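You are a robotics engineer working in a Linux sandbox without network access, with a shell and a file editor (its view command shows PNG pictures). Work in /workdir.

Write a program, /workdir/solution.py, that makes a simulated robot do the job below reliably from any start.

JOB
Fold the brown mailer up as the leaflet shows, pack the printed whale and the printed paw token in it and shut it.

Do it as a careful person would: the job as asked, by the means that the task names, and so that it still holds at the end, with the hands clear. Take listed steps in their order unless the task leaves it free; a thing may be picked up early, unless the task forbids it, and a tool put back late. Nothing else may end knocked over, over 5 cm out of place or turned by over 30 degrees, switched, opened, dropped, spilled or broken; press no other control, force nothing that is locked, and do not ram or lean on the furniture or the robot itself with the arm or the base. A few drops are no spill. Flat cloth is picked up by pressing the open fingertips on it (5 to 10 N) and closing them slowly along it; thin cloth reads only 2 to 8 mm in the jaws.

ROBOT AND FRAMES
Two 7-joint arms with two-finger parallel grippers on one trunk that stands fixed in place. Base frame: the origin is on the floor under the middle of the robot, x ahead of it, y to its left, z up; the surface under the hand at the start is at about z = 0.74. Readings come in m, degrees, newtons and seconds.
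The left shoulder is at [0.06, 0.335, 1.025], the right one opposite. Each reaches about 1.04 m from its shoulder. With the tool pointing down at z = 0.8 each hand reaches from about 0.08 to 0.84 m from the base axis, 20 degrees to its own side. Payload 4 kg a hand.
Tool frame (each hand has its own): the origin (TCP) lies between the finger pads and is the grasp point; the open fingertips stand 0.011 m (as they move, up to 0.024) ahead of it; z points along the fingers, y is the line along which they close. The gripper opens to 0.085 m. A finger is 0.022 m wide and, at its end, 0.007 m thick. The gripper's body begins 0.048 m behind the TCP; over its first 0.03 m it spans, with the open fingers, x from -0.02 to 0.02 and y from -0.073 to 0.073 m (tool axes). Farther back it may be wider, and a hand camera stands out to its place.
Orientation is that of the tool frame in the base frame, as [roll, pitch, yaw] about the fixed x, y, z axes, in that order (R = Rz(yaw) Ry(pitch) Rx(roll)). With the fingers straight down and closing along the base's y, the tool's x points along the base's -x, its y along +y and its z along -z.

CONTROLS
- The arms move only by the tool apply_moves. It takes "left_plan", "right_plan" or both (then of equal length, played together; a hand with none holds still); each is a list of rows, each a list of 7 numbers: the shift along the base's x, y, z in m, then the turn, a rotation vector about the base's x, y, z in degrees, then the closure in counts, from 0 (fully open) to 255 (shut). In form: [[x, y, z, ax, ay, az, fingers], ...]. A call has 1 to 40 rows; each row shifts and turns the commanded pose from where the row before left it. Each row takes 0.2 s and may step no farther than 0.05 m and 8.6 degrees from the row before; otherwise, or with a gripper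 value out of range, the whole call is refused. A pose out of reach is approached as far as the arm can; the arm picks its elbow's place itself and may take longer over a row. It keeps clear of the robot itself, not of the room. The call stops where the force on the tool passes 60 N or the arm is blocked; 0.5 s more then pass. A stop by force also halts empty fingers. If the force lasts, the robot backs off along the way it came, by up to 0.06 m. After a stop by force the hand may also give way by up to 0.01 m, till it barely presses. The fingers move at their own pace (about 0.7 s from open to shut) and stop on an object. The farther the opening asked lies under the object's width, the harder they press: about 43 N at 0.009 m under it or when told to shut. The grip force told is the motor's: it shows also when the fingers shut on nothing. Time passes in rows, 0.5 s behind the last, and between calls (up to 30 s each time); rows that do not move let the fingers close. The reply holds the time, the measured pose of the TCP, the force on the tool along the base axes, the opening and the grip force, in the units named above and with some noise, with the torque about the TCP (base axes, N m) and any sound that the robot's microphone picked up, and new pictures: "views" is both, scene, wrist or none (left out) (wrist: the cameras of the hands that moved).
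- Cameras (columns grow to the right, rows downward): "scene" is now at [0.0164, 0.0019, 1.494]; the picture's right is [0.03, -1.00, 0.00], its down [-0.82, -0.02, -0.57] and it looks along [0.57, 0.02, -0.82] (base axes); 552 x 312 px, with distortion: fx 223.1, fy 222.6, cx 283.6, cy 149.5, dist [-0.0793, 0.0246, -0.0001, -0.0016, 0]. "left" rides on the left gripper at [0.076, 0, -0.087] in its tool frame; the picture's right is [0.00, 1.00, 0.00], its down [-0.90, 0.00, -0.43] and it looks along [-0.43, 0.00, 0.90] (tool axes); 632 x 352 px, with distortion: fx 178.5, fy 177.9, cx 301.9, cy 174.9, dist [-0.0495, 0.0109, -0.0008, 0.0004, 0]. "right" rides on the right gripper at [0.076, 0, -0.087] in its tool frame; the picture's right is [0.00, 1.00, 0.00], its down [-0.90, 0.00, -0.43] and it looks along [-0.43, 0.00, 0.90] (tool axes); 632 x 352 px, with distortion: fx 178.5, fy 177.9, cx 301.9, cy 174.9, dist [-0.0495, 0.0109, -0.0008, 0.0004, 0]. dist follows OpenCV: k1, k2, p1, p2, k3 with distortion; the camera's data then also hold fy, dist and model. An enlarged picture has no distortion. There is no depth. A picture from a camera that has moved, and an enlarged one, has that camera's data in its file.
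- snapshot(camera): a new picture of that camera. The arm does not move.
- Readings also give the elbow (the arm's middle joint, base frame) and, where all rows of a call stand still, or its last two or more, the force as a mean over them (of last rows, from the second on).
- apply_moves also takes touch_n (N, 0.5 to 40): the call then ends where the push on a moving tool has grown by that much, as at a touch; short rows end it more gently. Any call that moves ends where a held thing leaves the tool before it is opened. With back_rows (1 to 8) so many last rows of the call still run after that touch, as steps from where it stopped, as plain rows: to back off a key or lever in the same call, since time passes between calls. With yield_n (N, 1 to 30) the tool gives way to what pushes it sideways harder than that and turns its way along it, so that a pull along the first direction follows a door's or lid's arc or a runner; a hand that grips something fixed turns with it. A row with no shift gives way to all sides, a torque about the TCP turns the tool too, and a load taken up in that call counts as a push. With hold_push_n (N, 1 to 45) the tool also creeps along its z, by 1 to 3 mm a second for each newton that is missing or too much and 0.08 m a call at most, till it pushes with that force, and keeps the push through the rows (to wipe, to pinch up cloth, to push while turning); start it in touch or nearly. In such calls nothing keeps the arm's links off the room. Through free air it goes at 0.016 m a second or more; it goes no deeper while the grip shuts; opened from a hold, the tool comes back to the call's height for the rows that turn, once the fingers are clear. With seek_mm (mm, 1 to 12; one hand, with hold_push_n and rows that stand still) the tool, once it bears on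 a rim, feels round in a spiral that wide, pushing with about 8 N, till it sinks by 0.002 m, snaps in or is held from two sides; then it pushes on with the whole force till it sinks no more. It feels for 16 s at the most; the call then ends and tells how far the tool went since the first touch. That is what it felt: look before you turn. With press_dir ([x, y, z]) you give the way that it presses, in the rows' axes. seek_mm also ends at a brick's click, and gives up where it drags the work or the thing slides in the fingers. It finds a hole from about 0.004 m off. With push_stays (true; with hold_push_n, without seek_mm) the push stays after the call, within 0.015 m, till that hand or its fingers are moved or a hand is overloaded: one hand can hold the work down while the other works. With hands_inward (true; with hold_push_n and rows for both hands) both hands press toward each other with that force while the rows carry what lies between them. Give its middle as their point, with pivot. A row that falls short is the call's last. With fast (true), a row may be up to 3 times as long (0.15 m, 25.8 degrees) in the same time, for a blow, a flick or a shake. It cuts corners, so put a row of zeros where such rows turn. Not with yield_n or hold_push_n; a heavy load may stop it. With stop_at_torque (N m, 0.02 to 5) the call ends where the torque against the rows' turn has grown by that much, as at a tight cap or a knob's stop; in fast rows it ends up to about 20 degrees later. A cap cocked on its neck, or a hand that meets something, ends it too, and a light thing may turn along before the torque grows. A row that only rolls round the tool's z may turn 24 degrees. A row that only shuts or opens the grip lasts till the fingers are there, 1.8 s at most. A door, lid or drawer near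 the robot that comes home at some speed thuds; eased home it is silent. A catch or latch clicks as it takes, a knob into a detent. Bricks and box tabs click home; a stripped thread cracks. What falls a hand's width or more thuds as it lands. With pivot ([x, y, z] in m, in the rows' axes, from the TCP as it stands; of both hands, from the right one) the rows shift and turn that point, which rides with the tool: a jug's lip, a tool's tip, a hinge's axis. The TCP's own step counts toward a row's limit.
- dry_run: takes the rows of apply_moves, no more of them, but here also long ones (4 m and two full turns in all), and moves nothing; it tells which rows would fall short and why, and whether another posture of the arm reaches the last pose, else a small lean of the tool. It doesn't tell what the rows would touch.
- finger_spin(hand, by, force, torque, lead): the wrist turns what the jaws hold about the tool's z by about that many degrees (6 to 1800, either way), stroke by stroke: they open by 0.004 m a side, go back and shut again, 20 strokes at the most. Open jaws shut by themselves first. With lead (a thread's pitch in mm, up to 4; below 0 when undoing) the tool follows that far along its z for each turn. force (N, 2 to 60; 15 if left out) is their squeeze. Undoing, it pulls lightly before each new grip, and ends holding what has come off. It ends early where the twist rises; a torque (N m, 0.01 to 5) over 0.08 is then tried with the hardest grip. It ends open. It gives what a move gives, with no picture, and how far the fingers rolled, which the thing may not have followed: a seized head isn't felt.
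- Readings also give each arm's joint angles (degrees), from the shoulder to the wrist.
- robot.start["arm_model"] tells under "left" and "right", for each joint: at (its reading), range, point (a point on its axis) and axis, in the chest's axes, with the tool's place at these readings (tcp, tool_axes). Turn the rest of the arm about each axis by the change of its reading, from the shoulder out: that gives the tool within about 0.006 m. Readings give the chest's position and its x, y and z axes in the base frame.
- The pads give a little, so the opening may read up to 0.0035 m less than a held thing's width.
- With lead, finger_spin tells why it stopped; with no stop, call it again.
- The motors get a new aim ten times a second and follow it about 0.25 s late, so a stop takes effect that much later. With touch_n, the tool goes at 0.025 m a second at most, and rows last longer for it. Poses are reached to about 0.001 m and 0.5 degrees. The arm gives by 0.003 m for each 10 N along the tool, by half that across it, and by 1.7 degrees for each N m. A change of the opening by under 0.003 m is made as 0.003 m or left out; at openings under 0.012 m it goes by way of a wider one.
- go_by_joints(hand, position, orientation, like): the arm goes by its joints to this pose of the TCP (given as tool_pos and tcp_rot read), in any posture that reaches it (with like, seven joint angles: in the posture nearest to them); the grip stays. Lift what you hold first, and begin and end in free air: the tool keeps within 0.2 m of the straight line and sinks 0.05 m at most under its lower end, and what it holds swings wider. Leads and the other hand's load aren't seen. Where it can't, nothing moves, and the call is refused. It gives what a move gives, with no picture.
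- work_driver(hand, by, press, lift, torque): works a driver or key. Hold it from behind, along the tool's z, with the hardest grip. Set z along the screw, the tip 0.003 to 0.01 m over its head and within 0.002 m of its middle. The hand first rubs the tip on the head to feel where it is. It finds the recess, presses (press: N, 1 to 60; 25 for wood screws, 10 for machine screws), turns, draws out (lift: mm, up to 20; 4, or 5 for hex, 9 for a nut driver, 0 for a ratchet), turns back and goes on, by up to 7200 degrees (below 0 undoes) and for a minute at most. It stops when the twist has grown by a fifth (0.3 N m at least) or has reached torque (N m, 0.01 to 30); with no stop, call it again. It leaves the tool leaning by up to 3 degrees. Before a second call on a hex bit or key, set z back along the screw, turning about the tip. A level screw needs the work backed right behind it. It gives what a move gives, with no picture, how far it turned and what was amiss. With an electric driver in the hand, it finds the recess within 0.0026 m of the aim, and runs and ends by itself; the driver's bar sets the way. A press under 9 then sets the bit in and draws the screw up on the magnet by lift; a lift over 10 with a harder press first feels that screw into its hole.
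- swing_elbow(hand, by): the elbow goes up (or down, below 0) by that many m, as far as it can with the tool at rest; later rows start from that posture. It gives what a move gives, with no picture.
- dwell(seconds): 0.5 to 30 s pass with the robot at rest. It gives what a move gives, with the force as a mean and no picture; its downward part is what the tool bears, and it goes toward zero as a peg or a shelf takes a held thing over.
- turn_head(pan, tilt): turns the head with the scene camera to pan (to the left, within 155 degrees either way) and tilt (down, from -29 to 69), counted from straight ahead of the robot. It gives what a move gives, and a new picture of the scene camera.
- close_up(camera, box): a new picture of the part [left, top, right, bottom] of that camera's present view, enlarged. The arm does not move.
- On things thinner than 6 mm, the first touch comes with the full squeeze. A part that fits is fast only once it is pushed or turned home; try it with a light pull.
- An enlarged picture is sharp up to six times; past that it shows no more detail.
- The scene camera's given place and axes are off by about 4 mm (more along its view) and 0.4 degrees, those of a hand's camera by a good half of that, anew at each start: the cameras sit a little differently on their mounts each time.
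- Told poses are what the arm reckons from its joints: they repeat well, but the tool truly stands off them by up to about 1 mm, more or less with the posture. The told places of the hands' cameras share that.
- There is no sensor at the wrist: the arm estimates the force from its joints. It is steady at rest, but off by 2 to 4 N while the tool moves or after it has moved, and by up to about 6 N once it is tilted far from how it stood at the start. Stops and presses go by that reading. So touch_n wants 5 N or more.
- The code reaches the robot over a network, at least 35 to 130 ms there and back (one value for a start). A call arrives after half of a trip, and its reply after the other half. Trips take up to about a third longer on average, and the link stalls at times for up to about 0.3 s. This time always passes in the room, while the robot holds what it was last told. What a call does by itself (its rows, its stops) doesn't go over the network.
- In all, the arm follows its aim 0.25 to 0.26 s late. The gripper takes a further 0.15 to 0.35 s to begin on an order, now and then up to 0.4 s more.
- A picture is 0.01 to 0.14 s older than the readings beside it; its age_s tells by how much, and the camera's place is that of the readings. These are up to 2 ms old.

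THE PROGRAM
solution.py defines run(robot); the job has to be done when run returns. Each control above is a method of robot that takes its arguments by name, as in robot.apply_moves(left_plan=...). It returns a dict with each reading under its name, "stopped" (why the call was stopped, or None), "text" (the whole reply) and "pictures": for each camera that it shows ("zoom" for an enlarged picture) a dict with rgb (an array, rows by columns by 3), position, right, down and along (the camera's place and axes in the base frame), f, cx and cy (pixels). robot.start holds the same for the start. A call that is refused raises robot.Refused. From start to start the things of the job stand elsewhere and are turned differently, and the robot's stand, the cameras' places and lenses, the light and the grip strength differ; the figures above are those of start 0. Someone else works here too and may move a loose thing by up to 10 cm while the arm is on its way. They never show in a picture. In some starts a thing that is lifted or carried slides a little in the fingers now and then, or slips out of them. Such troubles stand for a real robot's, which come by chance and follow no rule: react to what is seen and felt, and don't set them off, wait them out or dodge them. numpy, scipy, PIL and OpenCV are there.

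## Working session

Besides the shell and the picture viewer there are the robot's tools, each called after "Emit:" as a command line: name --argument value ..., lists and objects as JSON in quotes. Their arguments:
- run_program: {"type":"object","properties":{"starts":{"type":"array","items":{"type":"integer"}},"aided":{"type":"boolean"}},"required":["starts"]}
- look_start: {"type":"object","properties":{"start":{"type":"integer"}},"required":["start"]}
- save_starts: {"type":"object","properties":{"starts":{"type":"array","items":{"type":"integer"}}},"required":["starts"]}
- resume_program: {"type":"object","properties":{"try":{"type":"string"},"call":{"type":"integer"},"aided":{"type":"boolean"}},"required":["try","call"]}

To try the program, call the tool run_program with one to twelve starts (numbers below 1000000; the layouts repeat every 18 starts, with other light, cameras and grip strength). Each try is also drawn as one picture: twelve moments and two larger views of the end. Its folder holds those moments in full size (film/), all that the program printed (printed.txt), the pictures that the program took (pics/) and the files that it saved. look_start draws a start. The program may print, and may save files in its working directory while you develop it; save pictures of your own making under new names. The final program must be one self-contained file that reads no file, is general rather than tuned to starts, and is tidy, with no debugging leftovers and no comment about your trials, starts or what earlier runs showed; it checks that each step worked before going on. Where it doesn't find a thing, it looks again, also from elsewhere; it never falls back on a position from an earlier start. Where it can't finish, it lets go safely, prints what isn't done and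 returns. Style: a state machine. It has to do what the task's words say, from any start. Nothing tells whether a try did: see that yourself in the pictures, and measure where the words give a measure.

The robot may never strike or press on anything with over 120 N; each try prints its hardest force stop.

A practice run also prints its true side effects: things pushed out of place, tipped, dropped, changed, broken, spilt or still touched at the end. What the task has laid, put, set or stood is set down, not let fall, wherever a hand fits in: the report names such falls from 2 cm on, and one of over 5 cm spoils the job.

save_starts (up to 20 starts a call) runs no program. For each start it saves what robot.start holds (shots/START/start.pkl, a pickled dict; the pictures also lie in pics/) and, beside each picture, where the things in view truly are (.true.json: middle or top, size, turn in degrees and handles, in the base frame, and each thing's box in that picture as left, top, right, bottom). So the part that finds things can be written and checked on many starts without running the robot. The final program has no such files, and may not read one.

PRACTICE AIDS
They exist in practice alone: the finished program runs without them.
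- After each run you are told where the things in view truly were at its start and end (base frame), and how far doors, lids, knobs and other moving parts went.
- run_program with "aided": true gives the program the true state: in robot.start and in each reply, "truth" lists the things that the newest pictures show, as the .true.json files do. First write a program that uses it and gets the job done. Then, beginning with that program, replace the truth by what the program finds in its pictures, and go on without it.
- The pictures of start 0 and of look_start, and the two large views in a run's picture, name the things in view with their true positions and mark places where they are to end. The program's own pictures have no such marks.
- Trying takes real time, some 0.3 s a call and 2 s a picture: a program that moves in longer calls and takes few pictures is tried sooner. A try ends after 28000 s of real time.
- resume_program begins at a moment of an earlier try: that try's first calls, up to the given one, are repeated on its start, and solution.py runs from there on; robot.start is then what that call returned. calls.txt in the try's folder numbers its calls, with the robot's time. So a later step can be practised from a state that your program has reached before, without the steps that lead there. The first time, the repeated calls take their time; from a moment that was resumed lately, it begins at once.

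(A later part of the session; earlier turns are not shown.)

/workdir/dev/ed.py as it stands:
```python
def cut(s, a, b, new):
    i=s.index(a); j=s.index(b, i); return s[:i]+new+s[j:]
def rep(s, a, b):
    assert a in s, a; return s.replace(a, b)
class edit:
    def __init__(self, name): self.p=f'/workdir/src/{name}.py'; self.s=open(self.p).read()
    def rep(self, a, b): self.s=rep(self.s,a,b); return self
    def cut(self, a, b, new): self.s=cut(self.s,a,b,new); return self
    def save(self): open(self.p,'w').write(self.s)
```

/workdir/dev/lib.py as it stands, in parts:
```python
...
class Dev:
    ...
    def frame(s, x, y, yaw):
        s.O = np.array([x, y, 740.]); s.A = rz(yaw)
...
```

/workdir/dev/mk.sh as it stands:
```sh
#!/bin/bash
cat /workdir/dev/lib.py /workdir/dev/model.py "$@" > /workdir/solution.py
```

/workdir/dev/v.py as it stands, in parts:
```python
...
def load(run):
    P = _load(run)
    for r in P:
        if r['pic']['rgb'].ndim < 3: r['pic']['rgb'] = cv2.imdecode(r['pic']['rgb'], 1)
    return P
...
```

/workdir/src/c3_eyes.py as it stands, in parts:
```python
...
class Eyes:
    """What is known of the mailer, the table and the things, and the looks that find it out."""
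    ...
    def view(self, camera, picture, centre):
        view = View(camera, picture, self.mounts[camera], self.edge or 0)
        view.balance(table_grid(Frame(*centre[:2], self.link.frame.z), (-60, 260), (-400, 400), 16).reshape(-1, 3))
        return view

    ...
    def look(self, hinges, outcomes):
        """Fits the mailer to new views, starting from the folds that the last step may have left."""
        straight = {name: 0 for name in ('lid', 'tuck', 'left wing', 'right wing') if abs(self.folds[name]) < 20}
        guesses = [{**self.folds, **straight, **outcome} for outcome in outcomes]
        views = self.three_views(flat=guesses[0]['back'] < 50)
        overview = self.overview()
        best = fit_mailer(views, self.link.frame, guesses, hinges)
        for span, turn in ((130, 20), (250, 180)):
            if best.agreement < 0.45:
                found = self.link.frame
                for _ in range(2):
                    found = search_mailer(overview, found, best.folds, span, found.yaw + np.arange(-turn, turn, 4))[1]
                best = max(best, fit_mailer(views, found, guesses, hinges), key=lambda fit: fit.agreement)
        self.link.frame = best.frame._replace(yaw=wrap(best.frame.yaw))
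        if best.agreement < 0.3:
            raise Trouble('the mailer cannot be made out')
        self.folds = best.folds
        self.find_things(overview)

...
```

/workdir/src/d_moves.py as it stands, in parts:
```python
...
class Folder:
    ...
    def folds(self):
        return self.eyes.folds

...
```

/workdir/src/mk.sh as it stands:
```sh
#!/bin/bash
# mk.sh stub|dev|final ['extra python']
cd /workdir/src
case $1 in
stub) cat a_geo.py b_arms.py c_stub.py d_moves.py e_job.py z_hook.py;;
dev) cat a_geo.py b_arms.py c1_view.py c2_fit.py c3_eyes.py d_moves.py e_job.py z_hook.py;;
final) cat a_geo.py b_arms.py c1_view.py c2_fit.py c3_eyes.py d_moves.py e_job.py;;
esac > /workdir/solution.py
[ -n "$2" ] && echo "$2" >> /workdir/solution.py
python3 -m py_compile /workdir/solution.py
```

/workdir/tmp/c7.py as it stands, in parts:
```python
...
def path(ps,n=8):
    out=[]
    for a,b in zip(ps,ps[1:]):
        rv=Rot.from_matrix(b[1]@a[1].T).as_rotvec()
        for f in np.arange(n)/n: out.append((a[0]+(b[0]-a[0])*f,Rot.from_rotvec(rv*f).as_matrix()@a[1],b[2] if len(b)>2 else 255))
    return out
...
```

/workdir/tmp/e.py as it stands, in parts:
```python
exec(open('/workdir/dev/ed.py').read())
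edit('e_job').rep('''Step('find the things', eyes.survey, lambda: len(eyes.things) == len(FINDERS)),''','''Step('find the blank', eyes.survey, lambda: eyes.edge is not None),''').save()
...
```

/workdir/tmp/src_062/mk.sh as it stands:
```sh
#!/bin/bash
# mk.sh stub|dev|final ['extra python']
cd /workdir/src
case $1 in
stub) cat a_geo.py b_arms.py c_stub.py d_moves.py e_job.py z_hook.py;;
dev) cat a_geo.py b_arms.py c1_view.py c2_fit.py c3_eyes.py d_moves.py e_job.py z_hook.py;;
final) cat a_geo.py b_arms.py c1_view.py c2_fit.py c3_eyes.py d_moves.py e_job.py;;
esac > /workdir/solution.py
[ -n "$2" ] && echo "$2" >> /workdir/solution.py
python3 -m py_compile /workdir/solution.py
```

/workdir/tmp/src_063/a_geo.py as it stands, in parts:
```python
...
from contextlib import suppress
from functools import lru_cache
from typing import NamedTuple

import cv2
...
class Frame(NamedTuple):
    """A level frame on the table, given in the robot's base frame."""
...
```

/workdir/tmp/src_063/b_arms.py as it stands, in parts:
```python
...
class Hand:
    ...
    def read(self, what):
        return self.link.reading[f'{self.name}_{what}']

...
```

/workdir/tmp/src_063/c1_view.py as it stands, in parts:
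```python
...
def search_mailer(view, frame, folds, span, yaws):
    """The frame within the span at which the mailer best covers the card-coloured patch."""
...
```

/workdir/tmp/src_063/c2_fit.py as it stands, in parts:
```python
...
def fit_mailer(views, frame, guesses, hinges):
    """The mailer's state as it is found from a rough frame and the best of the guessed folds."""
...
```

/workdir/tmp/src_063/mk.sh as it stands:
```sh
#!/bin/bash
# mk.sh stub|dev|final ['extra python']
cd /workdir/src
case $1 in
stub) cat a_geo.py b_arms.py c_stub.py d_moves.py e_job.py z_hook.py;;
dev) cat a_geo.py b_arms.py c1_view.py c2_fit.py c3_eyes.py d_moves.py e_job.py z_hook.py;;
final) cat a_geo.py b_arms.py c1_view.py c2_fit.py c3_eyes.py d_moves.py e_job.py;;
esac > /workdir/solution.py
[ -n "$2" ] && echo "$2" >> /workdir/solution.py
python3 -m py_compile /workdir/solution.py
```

Emit:
run_program --starts '[25,26,45,22,19,20]' --aided true

```text
start 25: the program ran to its end; ended at 836 s after 413 calls; force stops 0; side effects: none; picture: runs/064_start25/film.png
truly, at the start (base frame, m): brown mailer middle [0.491, -0.026, 0.741], turned -71.0 degrees; printed whale middle [0.544, 0.299, 0.748], turned 109.0 degrees; brown mailer inside top [0.494, -0.025, 0.743], turned -71.0 degrees; printed paw token middle [0.533, -0.3, 0.748], turned -55.0 degrees; brown mailer right inner wall middle [0.548, -0.195, 0.741], turned to -0.0 degrees (shut 90.0, open 0.0); brown mailer left back ear middle [0.531, 0.094, 0.741], turned to 0.0 degrees (shut 90.0, open 0.0); brown mailer right wall top middle [0.538, -0.164, 0.741], turned to -0.0 degrees (shut 90.0, open 0.0); brown mailer right front ear middle [0.451, -0.147, 0.741], turned to -0.0 degrees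 (shut 90.0, open 0.0); brown mailer left inner wall middle [0.433, 0.142, 0.741], turned to -0.0 degrees (shut 90.0, open 0.0); brown mailer left wall top middle [0.443, 0.112, 0.741], turned to -0.0 degrees (shut 90.0, open 0.0); brown mailer right outer wall middle [0.527, -0.133, 0.741], turned to -0.0 degrees (shut 90.0, open 0.0); brown mailer left lid wing middle [0.607, 0.112, 0.741], turned to 0.0 degrees (shut 90.0, open 0.0); brown mailer left outer wall middle [0.454, 0.081, 0.741], turned to -0.0 degrees (shut 90.0, open 0.0); brown mailer right back ear middle [0.596, -0.097, 0.741], turned to 0.0 degrees (shut 90.0, open 0.0); brown mailer back wall middle [0.565, -0.001, 0.741], turned to -0.0 degrees (shut 90.0, open 0.0); brown mailer left front ear middle [0.385, 0.044, 0.741], turned to -0.0 degrees (shut 90.0, open 0.0)
truly, at the end (base frame, m): brown mailer middle [0.476, -0.035, 0.741], turned -91.0 degrees; printed whale middle [0.48, -0.009, 0.751], turned -8.0 degrees; brown mailer inside top [0.48, -0.035, 0.743], turned -91.0 degrees; printed paw token middle [0.47, -0.068, 0.751], turned -66.0 degrees; brown mailer left wall top middle [0.477, 0.045, 0.8], turned to 94.0 degrees (shut 90.0, open 0.0); brown mailer right wall top middle [0.475, -0.115, 0.8], turned to 93.3 degrees (shut 90.0, open 0.0); brown mailer left outer wall middle [0.478, 0.048, 0.771], turned to 89.6 degrees (shut 90.0, open 0.0); brown mailer right outer wall middle [0.475, -0.119, 0.771], turned to 89.5 degrees (shut 90.0, open 0.0); brown mailer left inner wall middle [0.477, 0.041, 0.771], turned to 85.3 degrees (shut 90.0, open 0.0); brown mailer left lid wing middle [0.479, 0.036, 0.777], turned to 92.7 degrees (shut 90.0, open 0.0); brown mailer right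 inner wall middle [0.475, -0.112, 0.771], turned to 86.0 degrees (shut 90.0, open 0.0); brown mailer right lid wing middle [0.477, -0.106, 0.777], turned to 94.2 degrees (shut 90.0, open 0.0); shipping box middle [0.754, -0.39, 0.77], turned -138.0 degrees; brown mailer lid middle [0.477, -0.035, 0.798], turned to 91.4 degrees (shut 90.0, open 0.0); brown mailer tuck flap middle [0.43, -0.034, 0.77], turned to 88.1 degrees (shut 90.0, open 0.0); brown mailer front wall middle [0.427, -0.034, 0.771], turned to 89.3 degrees (shut 90.0, open 0.0)
truly, parts that move: brown mailer right inner wall turns from 90 (shut) to 0 (open) degrees: -0 at the start, -0 to 108.4 on the way, 86 at the end; brown mailer left back ear turns from 90 (shut) to 0 (open) degrees: 0 at the start, -27.8 to 160 on the way, 89.4 at the end; brown mailer right wall top turns from 90 (shut) to 0 (open) degrees: -0 at the start, -0.4 to 98.9 on the way, 93.3 at the end; brown mailer right front ear turns from 90 (shut) to 0 (open) degrees: -0 at the start, -16.4 to 158.8 on the way, 89.4 at the end; brown mailer left inner wall turns from 90 (shut) to 0 (open) degrees: -0 at the start, -0 to 105.4 on the way, 85.3 at the end; brown mailer left wall top turns from 90 (shut) to 0 (open) degrees: -0 at the start, -0 to 98.3 on the way, 94 at the end; brown mailer right outer wall turns from 90 (shut) to 0 (open) degrees: -0 at the start, -0 to 90.5 on the way, 89.5 at the end; brown mailer left lid wing turns from 90 (shut) to 0 (open) degrees: 0 at the start, 0 to 157.6 on the way, 92.7 at the end
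inject a
dropped whale
pack the whale: the thing slipped out of the left hand
pack the whale: the whale is not under the hand
dropped token
pack the token: the thing slipped out of the right hand
The mailer is folded, packed and shut.
real 1401s

start 26: the program ran to its end; ended at 871 s after 412 calls; force stops 0; side effects: none; picture: runs/064_start26/film.png
truly, at the start (base frame, m): brown mailer middle [0.484, 0.007, 0.741], turned -116.0 degrees; printed whale middle [0.518, 0.287, 0.748], turned -65.0 degrees; brown mailer inside top [0.487, 0.005, 0.743], turned -116.0 degrees; printed paw token middle [0.56, -0.301, 0.748], turned -72.0 degrees; brown mailer right back ear middle [0.508, -0.118, 0.741], turned to 0.0 degrees (shut 90.0, open 0.0); brown mailer right lid wing middle [0.581, -0.146, 0.741], turned to 0.0 degrees (shut 90.0, open 0.0); brown mailer right inner wall middle [0.405, -0.152, 0.741], turned to -0.0 degrees (shut 90.0, open 0.0); brown mailer right wall top middle [0.419, -0.124, 0.741], turned to -0.0 degrees (shut 90.0, open 0.0); brown mailer right outer wall middle [0.433, -0.094, 0.741], turned to -0.0 degrees (shut 90.0, open 0.0); brown mailer back wall middle [0.554, -0.028, 0.741], turned to -0.0 degrees (shut 90.0, open 0.0); brown mailer lid middle [0.623, -0.062, 0.741], turned to -0.0 degrees (shut 90.0, open 0.0); brown mailer right front ear middle [0.37, -0.049, 0.741], turned to -0.0 degrees (shut 90.0, open 0.0); brown mailer tuck flap middle [0.688, -0.095, 0.741], turned to -0.0 degrees (shut 90.0, open 0.0); brown mailer left inner wall middle [0.563, 0.166, 0.741], turned to -0.0 degrees (shut 90.0, open 0.0); brown mailer left front ear middle [0.46, 0.132, 0.741], turned to -0.0 degrees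 (shut 90.0, open 0.0); shipping box middle [0.744, -0.272, 0.77], turned -132.0 degrees
truly, at the end (base frame, m): brown mailer middle [0.475, -0.05, 0.741], turned -89.0 degrees; printed whale middle [0.478, -0.016, 0.751], turned 8.0 degrees; brown mailer inside top [0.479, -0.05, 0.743], turned -89.0 degrees; printed paw token middle [0.465, -0.073, 0.751], turned -74.0 degrees; brown mailer right wall top middle [0.477, -0.131, 0.8], turned to 94.1 degrees (shut 90.0, open 0.0); brown mailer left wall top middle [0.473, 0.03, 0.8], turned to 93.8 degrees (shut 90.0, open 0.0); brown mailer right outer wall middle [0.477, -0.134, 0.771], turned to 89.5 degrees (shut 90.0, open 0.0); brown mailer left outer wall middle [0.473, 0.033, 0.771], turned to 89.5 degrees (shut 90.0, open 0.0); brown mailer right inner wall middle [0.477, -0.127, 0.771], turned to 85.2 degrees (shut 90.0, open 0.0); brown mailer right lid wing middle [0.478, -0.12, 0.777], turned to 95.2 degrees (shut 90.0, open 0.0); brown mailer left inner wall middle [0.473, 0.026, 0.771], turned to 85.5 degrees (shut 90.0, open 0.0); brown mailer left lid wing middle [0.475, 0.021, 0.777], turned to 92.4 degrees (shut 90.0, open 0.0); shipping box middle [0.744, -0.272, 0.77], turned -132.0 degrees; brown mailer lid middle [0.475, -0.05, 0.798], turned to 91.4 degrees (shut 90.0, open 0.0); brown mailer tuck flap middle [0.429, -0.052, 0.77], turned to 88.2 degrees (shut 90.0, open 0.0); brown mailer front wall middle [0.426, -0.052, 0.771], turned to 89.3 degrees (shut 90.0, open 0.0)
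truly, parts that move: brown mailer right back ear turns from 90 (shut) to 0 (open) degrees: 0 at the start, -28.7 to 156.3 on the way, 89.4 at the end; brown mailer right lid wing turns from 90 (shut) to 0 (open) degrees: 0 at the start, -0.9 to 161.7 on the way, 95.2 at the end; brown mailer right inner wall turns from 90 (shut) to 0 (open) degrees: -0 at the start, -0 to 108.1 on the way, 85.2 at the end; brown mailer right wall top turns from 90 (shut) to 0 (open) degrees: -0 at the start, -0.4 to 98.2 on the way, 94.1 at the end; brown mailer right outer wall turns from 90 (shut) to 0 (open) degrees: -0 at the start, -0 to 90.4 on the way, 89.5 at the end; brown mailer back wall turns from 90 (shut) to 0 (open) degrees: -0 at the start, -0.1 to 148.5 on the way, 91.1 at the end; brown mailer lid turns from 90 (shut) to 0 (open) degrees: -0 at the start, -5.5 to 91.5 on the way, 91.4 at the end; brown mailer right front ear turns from 90 (shut) to 0 (open) degrees: -0 at the start, -10.5 to 158.6 on the way, 89.4 at the end
inject b
dropped whale
pack the whale: the thing slipped out of the left hand
dropped token
pack the token: the thing slipped out of the right hand
pack the token: the token is not under the hand
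The mailer is folded, packed and shut.
real 1399s

start 45: the program ran to its end; ended at 901 s after 445 calls; force stops 0; side effects: none; picture: runs/064_start45/film.png
truly, at the start (base frame, m): brown mailer middle [0.476, -0.149, 0.741], turned -66.0 degrees; printed whale middle [0.551, 0.257, 0.748], turned 123.0 degrees; brown mailer inside top [0.479, -0.147, 0.743], turned -66.0 degrees; printed paw token middle [0.509, -0.398, 0.748], turned -86.0 degrees; brown mailer left lid wing middle [0.58, -0.001, 0.741], turned to 0.0 degrees (shut 90.0, open 0.0); brown mailer left back ear middle [0.505, -0.025, 0.741], turned to 0.0 degrees (shut 90.0, open 0.0); brown mailer left inner wall middle [0.404, 0.014, 0.741], turned to -0.0 degrees (shut 90.0, open 0.0); brown mailer left wall top middle [0.417, -0.015, 0.741], turned to -0.0 degrees (shut 90.0, open 0.0); brown mailer left outer wall middle [0.43, -0.046, 0.741], turned to -0.0 degrees (shut 90.0, open 0.0); brown mailer right front ear middle [0.446, -0.273, 0.741], turned to -0.0 degrees (shut 90.0, open 0.0); brown mailer lid middle [0.618, -0.086, 0.741], turned to -0.0 degrees (shut 90.0, open 0.0); brown mailer tuck flap middle [0.685, -0.057, 0.741], turned to -0.0 degrees (shut 90.0, open 0.0); brown mailer back wall middle [0.548, -0.117, 0.741], turned to -0.0 degrees (shut 90.0, open 0.0); brown mailer right wall top middle [0.535, -0.282, 0.741], turned to -0.0 degrees (shut 90.0, open 0.0); brown mailer right inner wall middle [0.547, -0.312, 0.741], turned to -0.0 degrees (shut 90.0, open 0.0); brown mailer right outer wall middle [0.521, -0.252, 0.741], turned to -0.0 degrees (shut 90.0, open 0.0)
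truly, at the end (base frame, m): brown mailer middle [0.452, -0.078, 0.741], turned -89.0 degrees; printed whale middle [0.455, -0.029, 0.751], turned 15.0 degrees; brown mailer inside top [0.456, -0.078, 0.743], turned -89.0 degrees; printed paw token middle [0.452, -0.109, 0.751], turned -82.0 degrees; shipping box middle [0.645, -0.419, 0.77], turned 89.0 degrees; brown mailer left lid wing middle [0.476, -0.008, 0.847], turned to 93.8 degrees (shut 90.0, open 0.0); brown mailer right lid wing middle [0.478, -0.148, 0.847], turned to 95.8 degrees (shut 90.0, open 0.0); brown mailer left wall top middle [0.452, 0.002, 0.8], turned to 93.8 degrees (shut 90.0, open 0.0); brown mailer right wall top middle [0.453, -0.159, 0.8], turned to 93.9 degrees (shut 90.0, open 0.0); brown mailer left outer wall middle [0.451, 0.005, 0.771], turned to 89.6 degrees (shut 90.0, open 0.0); brown mailer left inner wall middle [0.452, -0.002, 0.771], turned to 85.5 degrees (shut 90.0, open 0.0); brown mailer right outer wall middle [0.453, -0.162, 0.771], turned to 89.6 degrees (shut 90.0, open 0.0); brown mailer right inner wall middle [0.453, -0.155, 0.771], turned to 85.3 degrees (shut 90.0, open 0.0); brown mailer tuck flap middle [0.472, -0.078, 0.904], turned to 66.5 degrees (shut 90.0, open 0.0); brown mailer lid middle [0.498, -0.078, 0.848], turned to 1.6 degrees (shut 90.0, open 0.0); brown mailer back wall middle [0.501, -0.078, 0.771], turned to 91.0 degrees (shut 90.0, open 0.0)
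truly, parts that move: brown mailer left lid wing turns from 90 (shut) to 0 (open) degrees: 0 at the start, 0 to 159.9 on the way, 93.8 at the end; brown mailer left back ear turns from 90 (shut) to 0 (open) degrees: 0 at the start, -33.8 to 157.3 on the way, 89.4 at the end; brown mailer left inner wall turns from 90 (shut) to 0 (open) degrees: -0 at the start, -0 to 109.2 on the way, 85.5 at the end; brown mailer left wall top turns from 90 (shut) to 0 (open) degrees: -0 at the start, -0 to 98.6 on the way, 93.8 at the end; brown mailer left outer wall turns from 90 (shut) to 0 (open) degrees: -0 at the start, -0 to 90.5 on the way, 89.6 at the end; brown mailer right front ear turns from 90 (shut) to 0 (open) degrees: -0 at the start, -15 to 159 on the way, 89.4 at the end; brown mailer lid turns from 90 (shut) to 0 (open) degrees: -0 at the start, -5.5 to 11.3 on the way, 1.6 at the end; brown mailer tuck flap turns from 90 (shut) to 0 (open) degrees: -0 at the start, -0 to 132.1 on the way, 66.5 at the end
inject c
dropped whale
pack the whale: the thing slipped out of the left hand
pack the whale: the thing slipped out of the left hand
pack the whale: the whale is not under the hand
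dropped token
pack the token: the thing slipped out of the right hand
belief shifted before shut
shut the lid: the mailer has been moved
Not done: shut the lid
real 1475s

start 22: the program ran to its end; ended at 859 s after 418 calls; force stops 0; side effects: none; picture: runs/064_start22/film.png
truly, at the start (base frame, m): brown mailer middle [0.532, -0.009, 0.741], turned -118.0 degrees; printed whale middle [0.585, 0.298, 0.748], turned -93.0 degrees; brown mailer inside top [0.535, -0.011, 0.743], turned -118.0 degrees; printed paw token middle [0.574, -0.309, 0.748], turned -113.0 degrees; brown mailer right back ear middle [0.553, -0.134, 0.741], turned to 0.0 degrees (shut 90.0, open 0.0); brown mailer right wall top middle [0.464, -0.138, 0.741], turned to -0.0 degrees (shut 90.0, open 0.0); brown mailer right inner wall middle [0.449, -0.166, 0.741], turned to -0.0 degrees (shut 90.0, open 0.0); brown mailer right outer wall middle [0.479, -0.109, 0.741], turned to -0.0 degrees (shut 90.0, open 0.0); brown mailer right lid wing middle [0.625, -0.164, 0.741], turned to 0.0 degrees (shut 90.0, open 0.0); brown mailer right front ear middle [0.416, -0.062, 0.741], turned to -0.0 degrees (shut 90.0, open 0.0); brown mailer back wall middle [0.601, -0.045, 0.741], turned to -0.0 degrees (shut 90.0, open 0.0); brown mailer lid middle [0.669, -0.081, 0.741], turned to -0.0 degrees (shut 90.0, open 0.0); brown mailer left front ear middle [0.511, 0.117, 0.741], turned to -0.0 degrees (shut 90.0, open 0.0); brown mailer left inner wall middle [0.615, 0.149, 0.741], turned to -0.0 degrees (shut 90.0, open 0.0); brown mailer left wall top middle [0.6, 0.12, 0.741], turned to -0.0 degrees (shut 90.0, open 0.0); brown mailer front wall middle [0.463, 0.028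, 0.741], turned to 0.0 degrees (shut 90.0, open 0.0)
truly, at the end (base frame, m): brown mailer middle [0.477, -0.017, 0.741], turned -89.0 degrees; printed whale middle [0.48, 0.017, 0.751], turned 5.0 degrees; brown mailer inside top [0.481, -0.017, 0.743], turned -89.0 degrees; printed paw token middle [0.471, -0.048, 0.751], turned -104.0 degrees; brown mailer right wall top middle [0.478, -0.097, 0.8], turned to 94.1 degrees (shut 90.0, open 0.0); brown mailer left wall top middle [0.475, 0.063, 0.8], turned to 93.6 degrees (shut 90.0, open 0.0); brown mailer right outer wall middle [0.478, -0.101, 0.771], turned to 89.5 degrees (shut 90.0, open 0.0); brown mailer left outer wall middle [0.475, 0.066, 0.771], turned to 89.5 degrees (shut 90.0, open 0.0); brown mailer right inner wall middle [0.478, -0.094, 0.771], turned to 85.2 degrees (shut 90.0, open 0.0); brown mailer right lid wing middle [0.479, -0.088, 0.777], turned to 94.0 degrees (shut 90.0, open 0.0); brown mailer left inner wall middle [0.475, 0.059, 0.771], turned to 85.7 degrees (shut 90.0, open 0.0); brown mailer left lid wing middle [0.477, 0.054, 0.777], turned to 92.9 degrees (shut 90.0, open 0.0); shipping box middle [0.759, -0.334, 0.77], turned -43.0 degrees; brown mailer lid middle [0.477, -0.017, 0.798], turned to 91.4 degrees (shut 90.0, open 0.0); brown mailer tuck flap middle [0.43, -0.018, 0.77], turned to 88.1 degrees (shut 90.0, open 0.0); brown mailer front wall middle [0.427, -0.018, 0.771], turned to 89.2 degrees (shut 90.0, open 0.0)
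truly, parts that move: brown mailer right back ear turns from 90 (shut) to 0 (open) degrees: 0 at the start, -28.4 to 159.7 on the way, 89.4 at the end; brown mailer right wall top turns from 90 (shut) to 0 (open) degrees: -0 at the start, -0.4 to 99.1 on the way, 94.1 at the end; brown mailer right inner wall turns from 90 (shut) to 0 (open) degrees: -0 at the start, -0 to 108.8 on the way, 85.2 at the end; brown mailer right outer wall turns from 90 (shut) to 0 (open) degrees: -0 at the start, -0 to 90.5 on the way, 89.5 at the end; brown mailer right lid wing turns from 90 (shut) to 0 (open) degrees: 0 at the start, -0.9 to 161.4 on the way, 94 at the end; brown mailer right front ear turns from 90 (shut) to 0 (open) degrees: -0 at the start, -14.9 to 158.7 on the way, 89.4 at the end; brown mailer back wall turns from 90 (shut) to 0 (open) degrees: -0 at the start, -0.1 to 148.4 on the way, 91.1 at the end; brown mailer lid turns from 90 (shut) to 0 (open) degrees: -0 at the start, -5.7 to 91.5 on the way, 91.4 at the end
inject d
dropped whale
pack the whale: the thing slipped out of the left hand
dropped token
pack the token: the thing slipped out of the right hand
The mailer is folded, packed and shut.
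real 1409s

start 19: the program ran to its end; ended at 847 s after 385 calls; force stops 0; side effects: none; picture: runs/064_start19/film.png
truly, at the start (base frame, m): brown mailer middle [0.539, -0.043, 0.741], turned -105.0 degrees; printed whale middle [0.61, 0.219, 0.748], turned -83.0 degrees; brown mailer inside top [0.543, -0.044, 0.743], turned -105.0 degrees; printed paw token middle [0.609, -0.398, 0.748], turned -61.0 degrees; brown mailer left inner wall middle [0.585, 0.129, 0.741], turned to -0.0 degrees (shut 90.0, open 0.0); brown mailer left wall top middle [0.577, 0.098, 0.741], turned to -0.0 degrees (shut 90.0, open 0.0); brown mailer left front ear middle [0.491, 0.075, 0.741], turned to -0.0 degrees (shut 90.0, open 0.0); brown mailer left outer wall middle [0.568, 0.066, 0.741], turned to -0.0 degrees (shut 90.0, open 0.0); brown mailer right inner wall middle [0.493, -0.215, 0.741], turned to -0.0 degrees (shut 90.0, open 0.0); brown mailer left back ear middle [0.639, 0.035, 0.741], turned to 0.0 degrees (shut 90.0, open 0.0); brown mailer right wall top middle [0.501, -0.184, 0.741], turned to -0.0 degrees (shut 90.0, open 0.0); brown mailer front wall middle [0.463, -0.023, 0.741], turned to 0.0 degrees (shut 90.0, open 0.0); brown mailer right outer wall middle [0.51, -0.152, 0.741], turned to -0.0 degrees (shut 90.0, open 0.0); brown mailer right back ear middle [0.587, -0.161, 0.741], turned to 0.0 degrees (shut 90.0, open 0.0); brown mailer back wall middle [0.615, -0.064, 0.741], turned to -0.0 degrees (shut 90.0, open 0.0); brown mailer right lid wing middle [0.665, -0.174, 0.741], turned to 0.0 degrees (shut 90.0, open 0.0)
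truly, at the end (base frame, m): brown mailer middle [0.475, -0.059, 0.741], turned -92.0 degrees; printed whale middle [0.481, -0.019, 0.751], turned 3.0 degrees; brown mailer inside top [0.479, -0.059, 0.743], turned -92.0 degrees; printed paw token middle [0.468, -0.092, 0.751], turned 47.0 degrees; brown mailer left wall top middle [0.477, 0.021, 0.8], turned to 93.9 degrees (shut 90.0, open 0.0); brown mailer right wall top middle [0.472, -0.139, 0.8], turned to 94.1 degrees (shut 90.0, open 0.0); brown mailer left outer wall middle [0.477, 0.024, 0.771], turned to 89.5 degrees (shut 90.0, open 0.0); brown mailer right outer wall middle [0.472, -0.143, 0.771], turned to 89.5 degrees (shut 90.0, open 0.0); brown mailer left inner wall middle [0.477, 0.017, 0.771], turned to 85.4 degrees (shut 90.0, open 0.0); brown mailer right inner wall middle [0.472, -0.136, 0.771], turned to 85.2 degrees (shut 90.0, open 0.0); brown mailer left lid wing middle [0.478, 0.012, 0.777], turned to 92.4 degrees (shut 90.0, open 0.0); brown mailer right lid wing middle [0.474, -0.13, 0.777], turned to 94.7 degrees (shut 90.0, open 0.0); brown mailer lid middle [0.475, -0.059, 0.798], turned to 91.4 degrees (shut 90.0, open 0.0); brown mailer tuck flap middle [0.428, -0.058, 0.77], turned to 88.1 degrees (shut 90.0, open 0.0); brown mailer front wall middle [0.425, -0.058, 0.771], turned to 89.3 degrees (shut 90.0, open 0.0); brown mailer back wall middle [0.523, -0.061, 0.771], turned to 91.1 degrees (shut 90.0, open 0.0)
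truly, parts that move: brown mailer left inner wall turns from 90 (shut) to 0 (open) degrees: -0 at the start, -0 to 110 on the way, 85.4 at the end; brown mailer left wall top turns from 90 (shut) to 0 (open) degrees: -0 at the start, -0 to 98 on the way, 93.9 at the end; brown mailer left front ear turns from 90 (shut) to 0 (open) degrees: -0 at the start, -11.2 to 159.6 on the way, 89.4 at the end; brown mailer left outer wall turns from 90 (shut) to 0 (open) degrees: -0 at the start, -0 to 90.5 on the way, 89.5 at the end; brown mailer right inner wall turns from 90 (shut) to 0 (open) degrees: -0 at the start, -0 to 108.8 on the way, 85.2 at the end; brown mailer left back ear turns from 90 (shut) to 0 (open) degrees: 0 at the start, -27.8 to 158.3 on the way, 89.4 at the end; brown mailer right wall top turns from 90 (shut) to 0 (open) degrees: -0 at the start, -0.4 to 98.2 on the way, 94.1 at the end; brown mailer front wall turns from 90 (shut) to 0 (open) degrees: 0 at the start, -2.3 to 140.2 on the way, 89.3 at the end
inject e
dropped whale
pack the whale: the thing slipped out of the left hand
dropped token
pack the token: the thing slipped out of the right hand
The mailer is folded, packed and shut.
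real 1406s

start 20: the program ran to its end; ended at 901 s after 423 calls; force stops 0; side effects: none; picture: runs/064_start20/film.png
truly, at the start (base frame, m): brown mailer middle [0.477, 0.076, 0.741], turned -103.0 degrees; printed whale middle [0.598, 0.326, 0.748], turned 148.0 degrees; brown mailer inside top [0.481, 0.075, 0.743], turned -103.0 degrees; printed paw token middle [0.585, -0.251, 0.748], turned -79.0 degrees; brown mailer left inner wall middle [0.518, 0.249, 0.741], turned to -0.0 degrees (shut 90.0, open 0.0); brown mailer left wall top middle [0.51, 0.218, 0.741], turned to -0.0 degrees (shut 90.0, open 0.0); brown mailer left outer wall middle [0.503, 0.186, 0.741], turned to -0.0 degrees (shut 90.0, open 0.0); brown mailer left back ear middle [0.575, 0.157, 0.741], turned to 0.0 degrees (shut 90.0, open 0.0); brown mailer left front ear middle [0.425, 0.192, 0.741], turned to -0.0 degrees (shut 90.0, open 0.0); brown mailer left lid wing middle [0.65, 0.132, 0.741], turned to 0.0 degrees (shut 90.0, open 0.0); brown mailer right inner wall middle [0.437, -0.097, 0.741], turned to 0.0 degrees (shut 90.0, open 0.0); brown mailer right wall top middle [0.444, -0.066, 0.741], turned to -0.0 degrees (shut 90.0, open 0.0); brown mailer back wall middle [0.554, 0.058, 0.741], turned to 0.0 degrees (shut 90.0, open 0.0); brown mailer right outer wall middle [0.452, -0.034, 0.741], turned to -0.0 degrees (shut 90.0, open 0.0); brown mailer front wall middle [0.401, 0.094, 0.741], turned to -0.0 degrees (shut 90.0, open 0.0); brown mailer right back ear middle [0.53, -0.04, 0.741], turned to 0.0 degrees (shut 90.0, open 0.0)
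truly, at the end (base frame, m): brown mailer middle [0.47, 0.018, 0.741], turned -90.0 degrees; printed whale middle [0.473, 0.052, 0.751], turned 4.0 degrees; brown mailer inside top [0.474, 0.018, 0.743], turned -90.0 degrees; printed paw token middle [0.449, -0.014, 0.751], turned 117.0 degrees; brown mailer right wall top middle [0.47, -0.062, 0.8], turned to 94.1 degrees (shut 90.0, open 0.0); brown mailer left wall top middle [0.47, 0.098, 0.8], turned to 94.0 degrees (shut 90.0, open 0.0); brown mailer right outer wall middle [0.47, -0.065, 0.771], turned to 89.5 degrees (shut 90.0, open 0.0); brown mailer left outer wall middle [0.47, 0.102, 0.771], turned to 89.5 degrees (shut 90.0, open 0.0); brown mailer right inner wall middle [0.47, -0.058, 0.771], turned to 85.2 degrees (shut 90.0, open 0.0); brown mailer left inner wall middle [0.47, 0.094, 0.771], turned to 85.3 degrees (shut 90.0, open 0.0); brown mailer right lid wing middle [0.471, -0.053, 0.777], turned to 93.2 degrees (shut 90.0, open 0.0); brown mailer left lid wing middle [0.471, 0.089, 0.777], turned to 92.3 degrees (shut 90.0, open 0.0); shipping box middle [0.749, -0.231, 0.77], turned -33.0 degrees; brown mailer lid middle [0.47, 0.018, 0.798], turned to 91.5 degrees (shut 90.0, open 0.0); brown mailer tuck flap middle [0.423, 0.018, 0.77], turned to 88.1 degrees (shut 90.0, open 0.0); brown mailer back wall middle [0.518, 0.018, 0.771], turned to 91.1 degrees (shut 90.0, open 0.0)
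truly, parts that move: brown mailer left inner wall turns from 90 (shut) to 0 (open) degrees: -0 at the start, -0 to 100.2 on the way, 85.3 at the end; brown mailer left wall top turns from 90 (shut) to 0 (open) degrees: -0 at the start, -0 to 97.9 on the way, 94 at the end; brown mailer left outer wall turns from 90 (shut) to 0 (open) degrees: -0 at the start, -0 to 90.5 on the way, 89.5 at the end; brown mailer left back ear turns from 90 (shut) to 0 (open) degrees: 0 at the start, -27.8 to 157.7 on the way, 89.6 at the end; brown mailer left front ear turns from 90 (shut) to 0 (open) degrees: -0 at the start, -3.8 to 157.7 on the way, 89.6 at the end; brown mailer left lid wing turns from 90 (shut) to 0 (open) degrees: 0 at the start, 0 to 157 on the way, 92.3 at the end; brown mailer right inner wall turns from 90 (shut) to 0 (open) degrees: 0 at the start, 0 to 99.4 on the way, 85.2 at the end; brown mailer right wall top turns from 90 (shut) to 0 (open) degrees: -0 at the start, -0.5 to 98.5 on the way, 94.1 at the end
inject f
dropped whale
pack the whale: the thing slipped out of the left hand
dropped token
pack the token: the thing slipped out of the right hand
pack the token: the token is not under the hand
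The mailer is folded, packed and shut.
real 1468s
```

```bash
cd /workdir; awk '/== shut/{f=1} f' runs/064_start45/log.txt | grep -v "take:" | sed 's/ > .* M(/ M(/; s/J\[[^]]*\]//; s/FR=.*RI=[0-9]*//' | cut -c1-190 | head -16; echo; awk '/== pack the whale/{c++} c>=2 && c<=3' runs/064_start45/log.txt | grep -v "take:" | sed 's/ > .* M(/ M(/; s/J\[[^]]*\]//; s/FR=.*RI=[0-9]*//' | cut -c1-200 | head -34; sed -n '/^def search_mailer/,/^def /p' src/c1_view.py
```

```text
== shut the lid
#414 t820 arrive:1003<hold_rim:1255 L[ -2. 111. 139.] F[2. 1. 2.] w52.4  M(452,-78,741,1,t0)
still shut the lid right -0.54 -0.11
#416 t822 lift:337<back_off:1579 L[ -2. 131. 206.] F[-0. -1. 2.] w52.4  M(452,-78,741,1,t0)
#417 t824 lift:337<back_off:1581 L[ -1. 130. 270.] F[0. 0. 1.] w52.4  M(452,-78,741,1,t0)
#418 t826 back_off:1582<attempt:1593 L[-242. 206. 270.] F[-0. -2. 2.] w52.4  M(452,-78,741,1,t0)
#419 t833 by_joints:357<back_off:1584 L[-240. 205. 210.] F[-1. 1. 4.] w52.4  M(452,-78,741,1,t0)
#420 t834 park:369<back_off:1585 L[-240. 205. 210.] F[-1. 1. 4.] w60.4  M(452,-78,741,1,t0)
#424 t834 shut the lid:  RW=96 M(452,-78,741,1,t0) | err [80.2 -6.9 -9.9] LI+4 RI+5 fit-0.46
#425 t849 turn_head:803<follow:901 M(452,-78,741,1,t0)
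#426 t850 park:369<follow:904 L[-50. 312. 209.] F[1. 0. 4.] w60.4  M(452,-78,741,1,t0)
#427 t852 park:369<follow:904 R[ 49. -312. 210.] F[ 0. -1. -0.] w59.7  M(452,-78,741,1,t0)
#431 t852 shut the lid:  RW=96 M(452,-78,741,1,t0) | err [ 77.2 -8.5 -11.2] LI+4 RI+5 fit-0.49
#432 t875 turn_head:803<follow:901 M(452,-78,741,1,t0)
#433 t876 park:369<follow:904 L[-56. 311. 210.] F[1. 1. 4.] w60.4  M(452,-78,741,1,t0)
#434 t877 park:369<follow:904 R[ 56. -311. 210.] F[-2. -1. -1.] w59.7  M(452,-78,741,1,t0)

== pack the whale
#250 t544 draw_clear:1357<pack:1430 L[-20. 154. 65.] F[0. 2. 2.] w0.0  M(475,-51,741,1,t0)
#251 t545 feel_down:342<draw_clear:1358 L[-20. 153. 47.] F[1. 1. 3.] w0.0  M(475,-51,741,1,t0)
#252 t546 feel_down:343<draw_clear:1358 L[-20. 153. 41.] F[1. 1. 4.] w0.0  || stopped in row 6 (left hand): touch's line, as far along as the tool got M(475,-51,741,1,t0)
#253 t550 draw_clear:1360<pack:1430 L[-20. 228. 41.] F[-0. -2. 8.] w0.0  M(475,-51,741,1,t0)
#254 t551 lift:337<draw_clear:1361 L[-20. 228. 89.] F[-1. 2. 3.] w0.0  M(475,-51,741,1,t0)
#255 t553 park:369<draw_clear:1362 L[ 5. 316. 210.] F[-0. 1. 3.] w60.0  M(475,-51,741,1,t0)
#259 t553 pack the whale:  M(475,-51,741,1,t0) | err [-0.4 -0.5 -0.2] LI+5 LT-4 RT-4 RI+5 w[ -6. 210. 8.]y0t0 p[ 28. -348. 8.]y-86t0 fit0.89
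== pack the whale
#260 t557 pick:1373<pick:1782 L[-22. 210. 149.] F[ 0. -1. 1.] w60.0  M(475,-51,741,1,t0)
#262 t561 pick:1383<pick:1782 L[-22. 211. 89.] F[ 2. -1. 2.] w60.0  M(475,-51,741,1,t0)
#264 t563 pick:1383<pick:1782 L[-20. 210. 59.] F[ 3. -1. 2.] w60.0  M(475,-51,741,1,t0)
#266 t565 pick:1390<pick:1782 L[-20. 210. 26.] F[ 1. -1. 2.] w60.0  M(475,-51,741,1,t0)
still pack the whale right 0.93 0.34
#268 t568 grip:333<pick:1393 L[-19. 210. 27.] F[ 1. -0. 1.] w33.6  M(475,-51,741,1,t0)
#269 t568 pick:1397<pick:1782 L[-20. 210. 38.] F[ 2. 0. -1.] w33.6  M(475,-51,741,1,t0)
#270 t571 pack:1438<attempt:1590 L[-20. 235. 68.] F[ 1. -1. 1.] w33.6  M(475,-51,741,1,t0)
#271 t573 pack:1439<attempt:1590 L[-12. 184. 111.] F[ 1. -2. 1.] w33.6  M(475,-51,741,1,t0)
#272 t575 pack:1444<attempt:1590 L[-12. 28. 111.] F[ 1. 0. -0.] w33.6  M(475,-51,741,1,t0)
#273 t576 set_down:1403<pack:1445 L[-12. 28. 86.] F[ 0. -2. 1.] w0.0  || stopped in row 6 (left hand): the held thing left the tool; the commanded pose is now the measured one M(475,-51,741,1,t0)
#274 t578 wait:252<set_down:1403 M(475,-51,741,1,t0)
#275 t580 lift:337<back_off:1579 L[-18. 15. 155.] F[ 4. -2. 1.] w0.0  M(475,-51,741,1,t0)
#276 t583 lift:337<back_off:1581 L[-18. 15. 269.] F[ 2. -1. -0.] w0.0  M(475,-51,741,1,t0)
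#277 t586 back_off:1582<attempt:1593 L[ 5. 316. 270.] F[ 2. -2. 0.] w0.0  M(475,-51,741,1,t0)
#278 t588 by_joints:357<back_off:1584 L[ 5. 315. 210.] F[0. 2. 3.] w0.0  M(475,-51,741,1,t0)
#279 t589 park:369<back_off:1585 L[ 5. 316. 210.] F[0. 2. 4.] w60.4  M(475,-51,741,1,t0)
#283 t589 pack the whale:  M(475,-51,741,1,t0) | err [-0.4 -0.5 -0.1] LI+5 LT-4 RT-4 RI+5 whale!166 w[ 3. 48. 11.]y15t0 p[ 28. -348. 8.]y-86t0 fit0.89
def search_mailer(view, frame, folds, span, yaws):
    """The frame within the span at which the mailer best covers the card-coloured patch."""
    step, half = 5, 340
    level = Frame(*frame[:3])
    grid = table_grid(level, (-half - span, half + span + 1), (-half - span, half + span + 1), step)
    colours = view.colours(view.project(grid))
    card = np.clip((warmth(colours) - 0.07) / 0.04, -1, 1) * (colours.mean(-1) > 35)
    middle = grid[span // step:-(span // step), span // step:-(span // step)]
    best = (-np.inf, frame)
    for yaw in yaws:
        shape = OUTLINE.shadow(view, level._replace(yaw=yaw), folds, middle).astype(np.float32)
        rim = cv2.dilate(shape, np.ones((7, 7), np.uint8)) - shape
        pattern = shape / shape.sum() - rim / rim.sum()
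        _, score, _, (j, i) = cv2.minMaxLoc(cv2.matchTemplate(card.astype(np.float32), pattern, cv2.TM_CCORR))
        best = max(best, (score / 2, Frame(frame.x + i * step - span, frame.y + j * step - span, frame.z, yaw)))
    return best


def calibrate(views, frame):
```

```bash
cd /workdir; python3 - <<'E'
exec(open('dev/ed.py').read())
e=edit('c3_eyes')
e.cut('''        for span, turn in ((130, 20), (250, 180)):''','''        self.link.frame = best.frame._replace''','''        for (span, turn), folds in product(((130, 20), (250, 180)), (guesses[0], self.folds)):
            if best.agreement < 0.45:
                found = self.link.frame
                for _ in range(2):
                    found = search_mailer(overview, found, folds, span, found.yaw + np.arange(-turn, turn, 4))[1]
                fit = fit_mailer(views, found, [folds, *guesses], hinges)
                best = max(best, fit, key=lambda fit: fit.agreement)
''').save()
edit('a_geo').rep("from functools import lru_cache\n","from functools import lru_cache\nfrom itertools import product\n").save()
E
src/mk.sh final; cat > dev/relook.py <<'E'
import pickle, sys, time, numpy as np, cv2
sys.path.insert(0,'/workdir'); import solution as S
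def relook(P, i, shift=None):
    r=P[i]; recs=P[i:i+4]
    class L: frame=S.Frame(*r['frame']); reading={'pictures':{}}
    e=S.Eyes(L,{}); e.edge=r['edge']; e.folds=dict(r['belief'])
    V=[]
    for q in recs:
        e.mounts[q['cam']]=q['mount']; V.append(e.view(q['cam'],{**q['pic'],'rgb':cv2.imdecode(q['pic']['rgb'],1)},q['centre']))
    if shift is not None: L.frame=S.Frame(*(np.array(L.frame)+shift))
    e.three_views=lambda flat: V[:3]; e.overview=lambda: V[3]; t=time.time()
    try: e.look(*r['creases']); ok='ok'
    except S.Trouble as x: ok='LOST'
    m=recs[-1]['T']['brown mailer']; tf=np.array([m['centre'][0]*1000,m['centre'][1]*1000,740,m['yaw']+90])
    bad={n:round(e.folds[n]-a) for n,a in recs[-1]['folds'].items() if abs(e.folds[n]-a)>7}
    return f"{r['step'][:22]} #{r['n']} {ok} err {(np.array(L.frame)-tf)[[0,1,3]].round(1)} {bad} {time.time()-t:.0f}s"
if __name__=='__main__':
    from multiprocessing import Pool
    P=pickle.load(open('/workdir/runs/064_start45/pics.pkl','rb'))
    I=[i for i,r in enumerate(P) if 'creases' in r and r['step'].startswith('shut')][0]
    print(relook(P,I))
    P=pickle.load(open('/workdir/runs/064_start22/pics.pkl','rb'))
    rng=np.random.default_rng(0); jobs=[]
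    for i,r in enumerate(P):
        if 'creases' in r and [q['cam'] for q in P[i:i+4]]==['scene','left','right','scene']:
            a=rng.uniform(0,6.3); jobs.append((i,np.array([90*np.cos(a),90*np.sin(a),0,rng.uniform(-35,35)])))
    def f(j): return relook(P,*j)
    with Pool(6) as p: print('\n'.join(p.map(f,jobs)))
E
nproc; OMP_NUM_THREADS=1 python3 dev/relook.py
```

```text
2
shut the lid #421 ok err [-0.  -1.3 -0.6] {} 10s
slide the blank to the #26 ok err [ 0.7 -0.8 -0.1] {} 8s
slide the blank to the #38 ok err [ 1.  -0.   0.1] {} 8s
lift the lid #58 ok err [ 0.8 -0.8 -0.1] {} 20s
raise the front wall #75 ok err [ 1.1 -0.5 -0.1] {} 18s
raise the back wall #98 ok err [ 0.7 -0.5 -0.1] {} 20s
slide the mailer back #110 ok err [ 1.  -0.6  0.3] {} 53s
fold the left ears in #131 ok err [ 1.1 -0.   0.3] {} 20s
fold the right ears in #152 ok err [ 1.  -0.3  0.3] {} 20s
square the back wall #168 ok err [ 1.  -0.5  0.2] {} 21s
roll the left wall ove #200 ok err [ 0.5 -0.4  0.5] {} 19s
roll the right wall ov #233 ok err [ 0.7 -1.1  0.8] {} 17s
pack the whale #259 ok err [ 1.  -1.1  0.8] {} 6s
pack the whale #269 ok err [ 0.7 -1.1  0.8] {} 6s
pack the whale #291 ok err [ 0.9 -1.1  0.8] {} 6s
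pack the token #316 ok err [ 0.9 -1.1  0.7] {} 6s
pack the token #326 ok err [ 0.8 -0.9  0.7] {} 6s
pack the token #348 ok err [ 0.9 -1.1  0.8] {} 6s
crease the tuck flap #363 ok err [ 0.6 -0.1  0.1] {} 11s
fold the left wing in #377 ok err [ 0.5 -0.3  0.4] {} 11s
fold the right wing in #393 ok err [ 0.6 -0.8  0.6] {} 11s
shut the lid #415 ok err [-0.  -0.8  0.2] {} 12s
```

```bash
cd /workdir; src/mk.sh final; wc -l solution.py; awk 'length>120{print FILENAME": "FNR": "length}' solution.py; grep -n "print(\|open(\|truth\|DEV\|OPT" solution.py; python3 -m pyflakes solution.py 2>&1 | head; python3 - <<'E'
import ast,re,collections
src=open('/workdir/solution.py').read(); t=ast.parse(src)
names=[n.name for n in ast.walk(t) if isinstance(n,(ast.FunctionDef,ast.ClassDef))]+[x.id for n in t.body if isinstance(n,ast.Assign) for x in ast.walk(n.targets[0]) if isinstance(x,ast.Name)]+[n.attr for n in ast.walk(t) if isinstance(n,ast.Attribute) and isinstance(n.ctx,ast.Store)]
print('used once:',[n for n in set(names) if len(re.findall(r'\b'+n+r'\b',src))<2])
for f in ast.walk(t):
    if isinstance(f,ast.FunctionDef):
        loads={n.id for n in ast.walk(f) if isinstance(n,ast.Name) and isinstance(n.ctx,ast.Load)}
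        un=[a.arg for a in f.args.args if a.arg not in loads and a.arg!='self']+[n.id for n in ast.walk(f) if isinstance(n,ast.Name) and isinstance(n.ctx,ast.Store) and n.id not in loads and n.id!='_']
        if un: print(f.name,un)
E
sed -n 125,231p src/c1_view.py | sed -n '1,60p;78,107p'
```

```text
1617 solution.py
1594:            print(f'{step.aim}: {trouble}')
1606:                print('Not done:', '; '.join(left.aim for left in steps[state:]))
1613:        print('The mailer is folded, packed and shut.')
python3.13: No module named pyflakes
used once: []
        """The points of the mailer's contour that this view should show."""
        R, t = axes = self.axes(frame, folds)
        points, along, out = (np.einsum('nij,nj->ni', R[self.panel], part)
                              for part in (self.points, self.along, self.out))
        points += t[self.panel]
        face, rays = R[self.panel, :, 2] * self.face, points - view.origin
        chosen = np.flatnonzero(((face * rays).sum(1) < 0) != ((out * rays).sum(1) < 0))
        points, along = points[chosen], along[chosen]
        across = np.cross(along, rays[chosen])
        across *= (np.sign((across * (face + out)[chosen]).sum(1)) / np.linalg.norm(across, axis=1))[:, None]
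        pixels = view.project(points)
        tangents = view.project(points + along) - pixels
        normals = tangents[:, ::-1] * (1, -1) / (np.linalg.norm(tangents, axis=1)[:, None] + 1e-9)
        normals *= np.sign((normals * (view.project(points + across) - pixels)).sum(1))[:, None]
        gap = self.hits(axes, view.origin, points + 0.5 * across)
        free = np.isinf(gap) & np.isinf(self.hits(axes, view.origin, points + 4 * across))
        keep = (free | (self.cut[chosen] & (gap > 8) & np.isfinite(gap))) & view.within(pixels, 4)
        to_table = (view.origin[2] - frame.z) / np.maximum(-rays[chosen, 2], 1)
        off_table = view.origin[0] + rays[chosen, 0] * to_table < view.table_edge + 3
        shade = np.where(free, 0.5 * off_table, 1)
        return Contour(*(part[keep] for part in (chosen, pixels, normals, free, shade)))

    def shadow(self, view, frame, folds, grid):
        """Where on a grid on the table the mailer hides the table from the camera."""
        met = self.hits(self.axes(frame, folds), view.origin, grid.reshape(-1, 3))
        return np.isfinite(met).reshape(grid.shape[:2])


OUTLINE = Outline()


def edge_strength(view, contour, reach):
    """How well the picture shows a card's edge, at half-pixel steps across each contour point."""
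    steps = np.arange(-reach - 1, reach + 1.1, 0.5)
    colours = view.colours(contour.pixels[:, None] + contour.normals[:, None] * steps[:, None])
    inner, outer = colours[:, :-4], colours[:, 4:]
    level = colours.mean((1, 2))[:, None] + 15
    change = (inner - outer) / level[..., None]
    strength = np.maximum(contour.free[:, None] * (change[..., 0] - change[..., 2]),
                          contour.shade[:, None] * np.abs(change.mean(-1)))
    return steps[2:-2], strength * (warmth(inner) > 0.04) * (outer.mean(-1) > 0.3 * inner.mean(-1))


def match_edges(view, frame, folds, reach):
    """For the contour points that show: their indices, the edges found, normals and weights."""
    chosen, pixels, normals, free, _ = contour = OUTLINE.seen(view, frame, folds)
    if not len(chosen):
        return chosen, pixels, normals, np.zeros(0)
    steps, strength = edge_strength(view, contour, reach)
    best = (strength * (1 - 0.4 * (steps / reach) ** 2)).argmax(1).clip(1, len(steps) - 2)
    before, peak, after = (strength[np.arange(len(best)), best + k] for k in (-1, 0, 1))
    fine = np.clip(0.5 * (before - after) / np.minimum(before - 2 * peak + after, -1e-6), -1, 1)
    found = pixels + normals * (steps[best] + 0.5 * fine)[:, None]
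    good = (peak > 0.06) & (np.abs(steps[best]) < reach - 0.6)
    return chosen[good], found[good], normals[good], np.where(free, 1, 0.35)[good]


def edge_errors(views, matches, frame, folds):
    """Each matched point's distance from its edge, softened so that stray matches weigh little."""
    errors = np.concatenate([
        pattern = shape / shape.sum() - rim / rim.sum()
        _, score, _, (j, i) = cv2.minMaxLoc(cv2.matchTemplate(card.astype(np.float32), pattern, cv2.TM_CCORR))
        best = max(best, (score / 2, Frame(frame.x + i * step - span, frame.y + j * step - span, frame.z, yaw)))
    return best


def calibrate(views, frame):
    """Fits the flat blank's place and each camera's mount to all the views at once."""
    cameras = sorted({view.camera for view in views})
    spread = np.concatenate([[1e3, 1e3, 1, 1e3]] + [
        np.array([3, 3, 5, 0.35, 0.35, 0.35]) * (1 if camera == 'scene' else 0.6) for camera in cameras])
    guess = values = np.concatenate([frame, np.zeros(6 * len(cameras))])

    def settle(values):
        mounts = dict(zip(cameras, values[4:].reshape(-1, 6)))
        for view in views:
            view.set_mount(mounts[view.camera])
        return Frame(*values[:4]), mounts

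    for reach in (14, 8, 4, 3):
        frame, _ = settle(values)
        matches = [match_edges(view, frame, FLAT, reach) for view in views]
        soften = min(1, 3 / reach)
        matches = [(*match[:3], match[3] * soften) for match in matches]
        values = least_squares(lambda x: np.concatenate([
            0.4 * edge_errors(views, matches, settle(x)[0], FLAT), (x - guess) / spread]),
            values, x_scale=np.minimum(spread, 1), max_nfev=12).x
    return settle(values)
```

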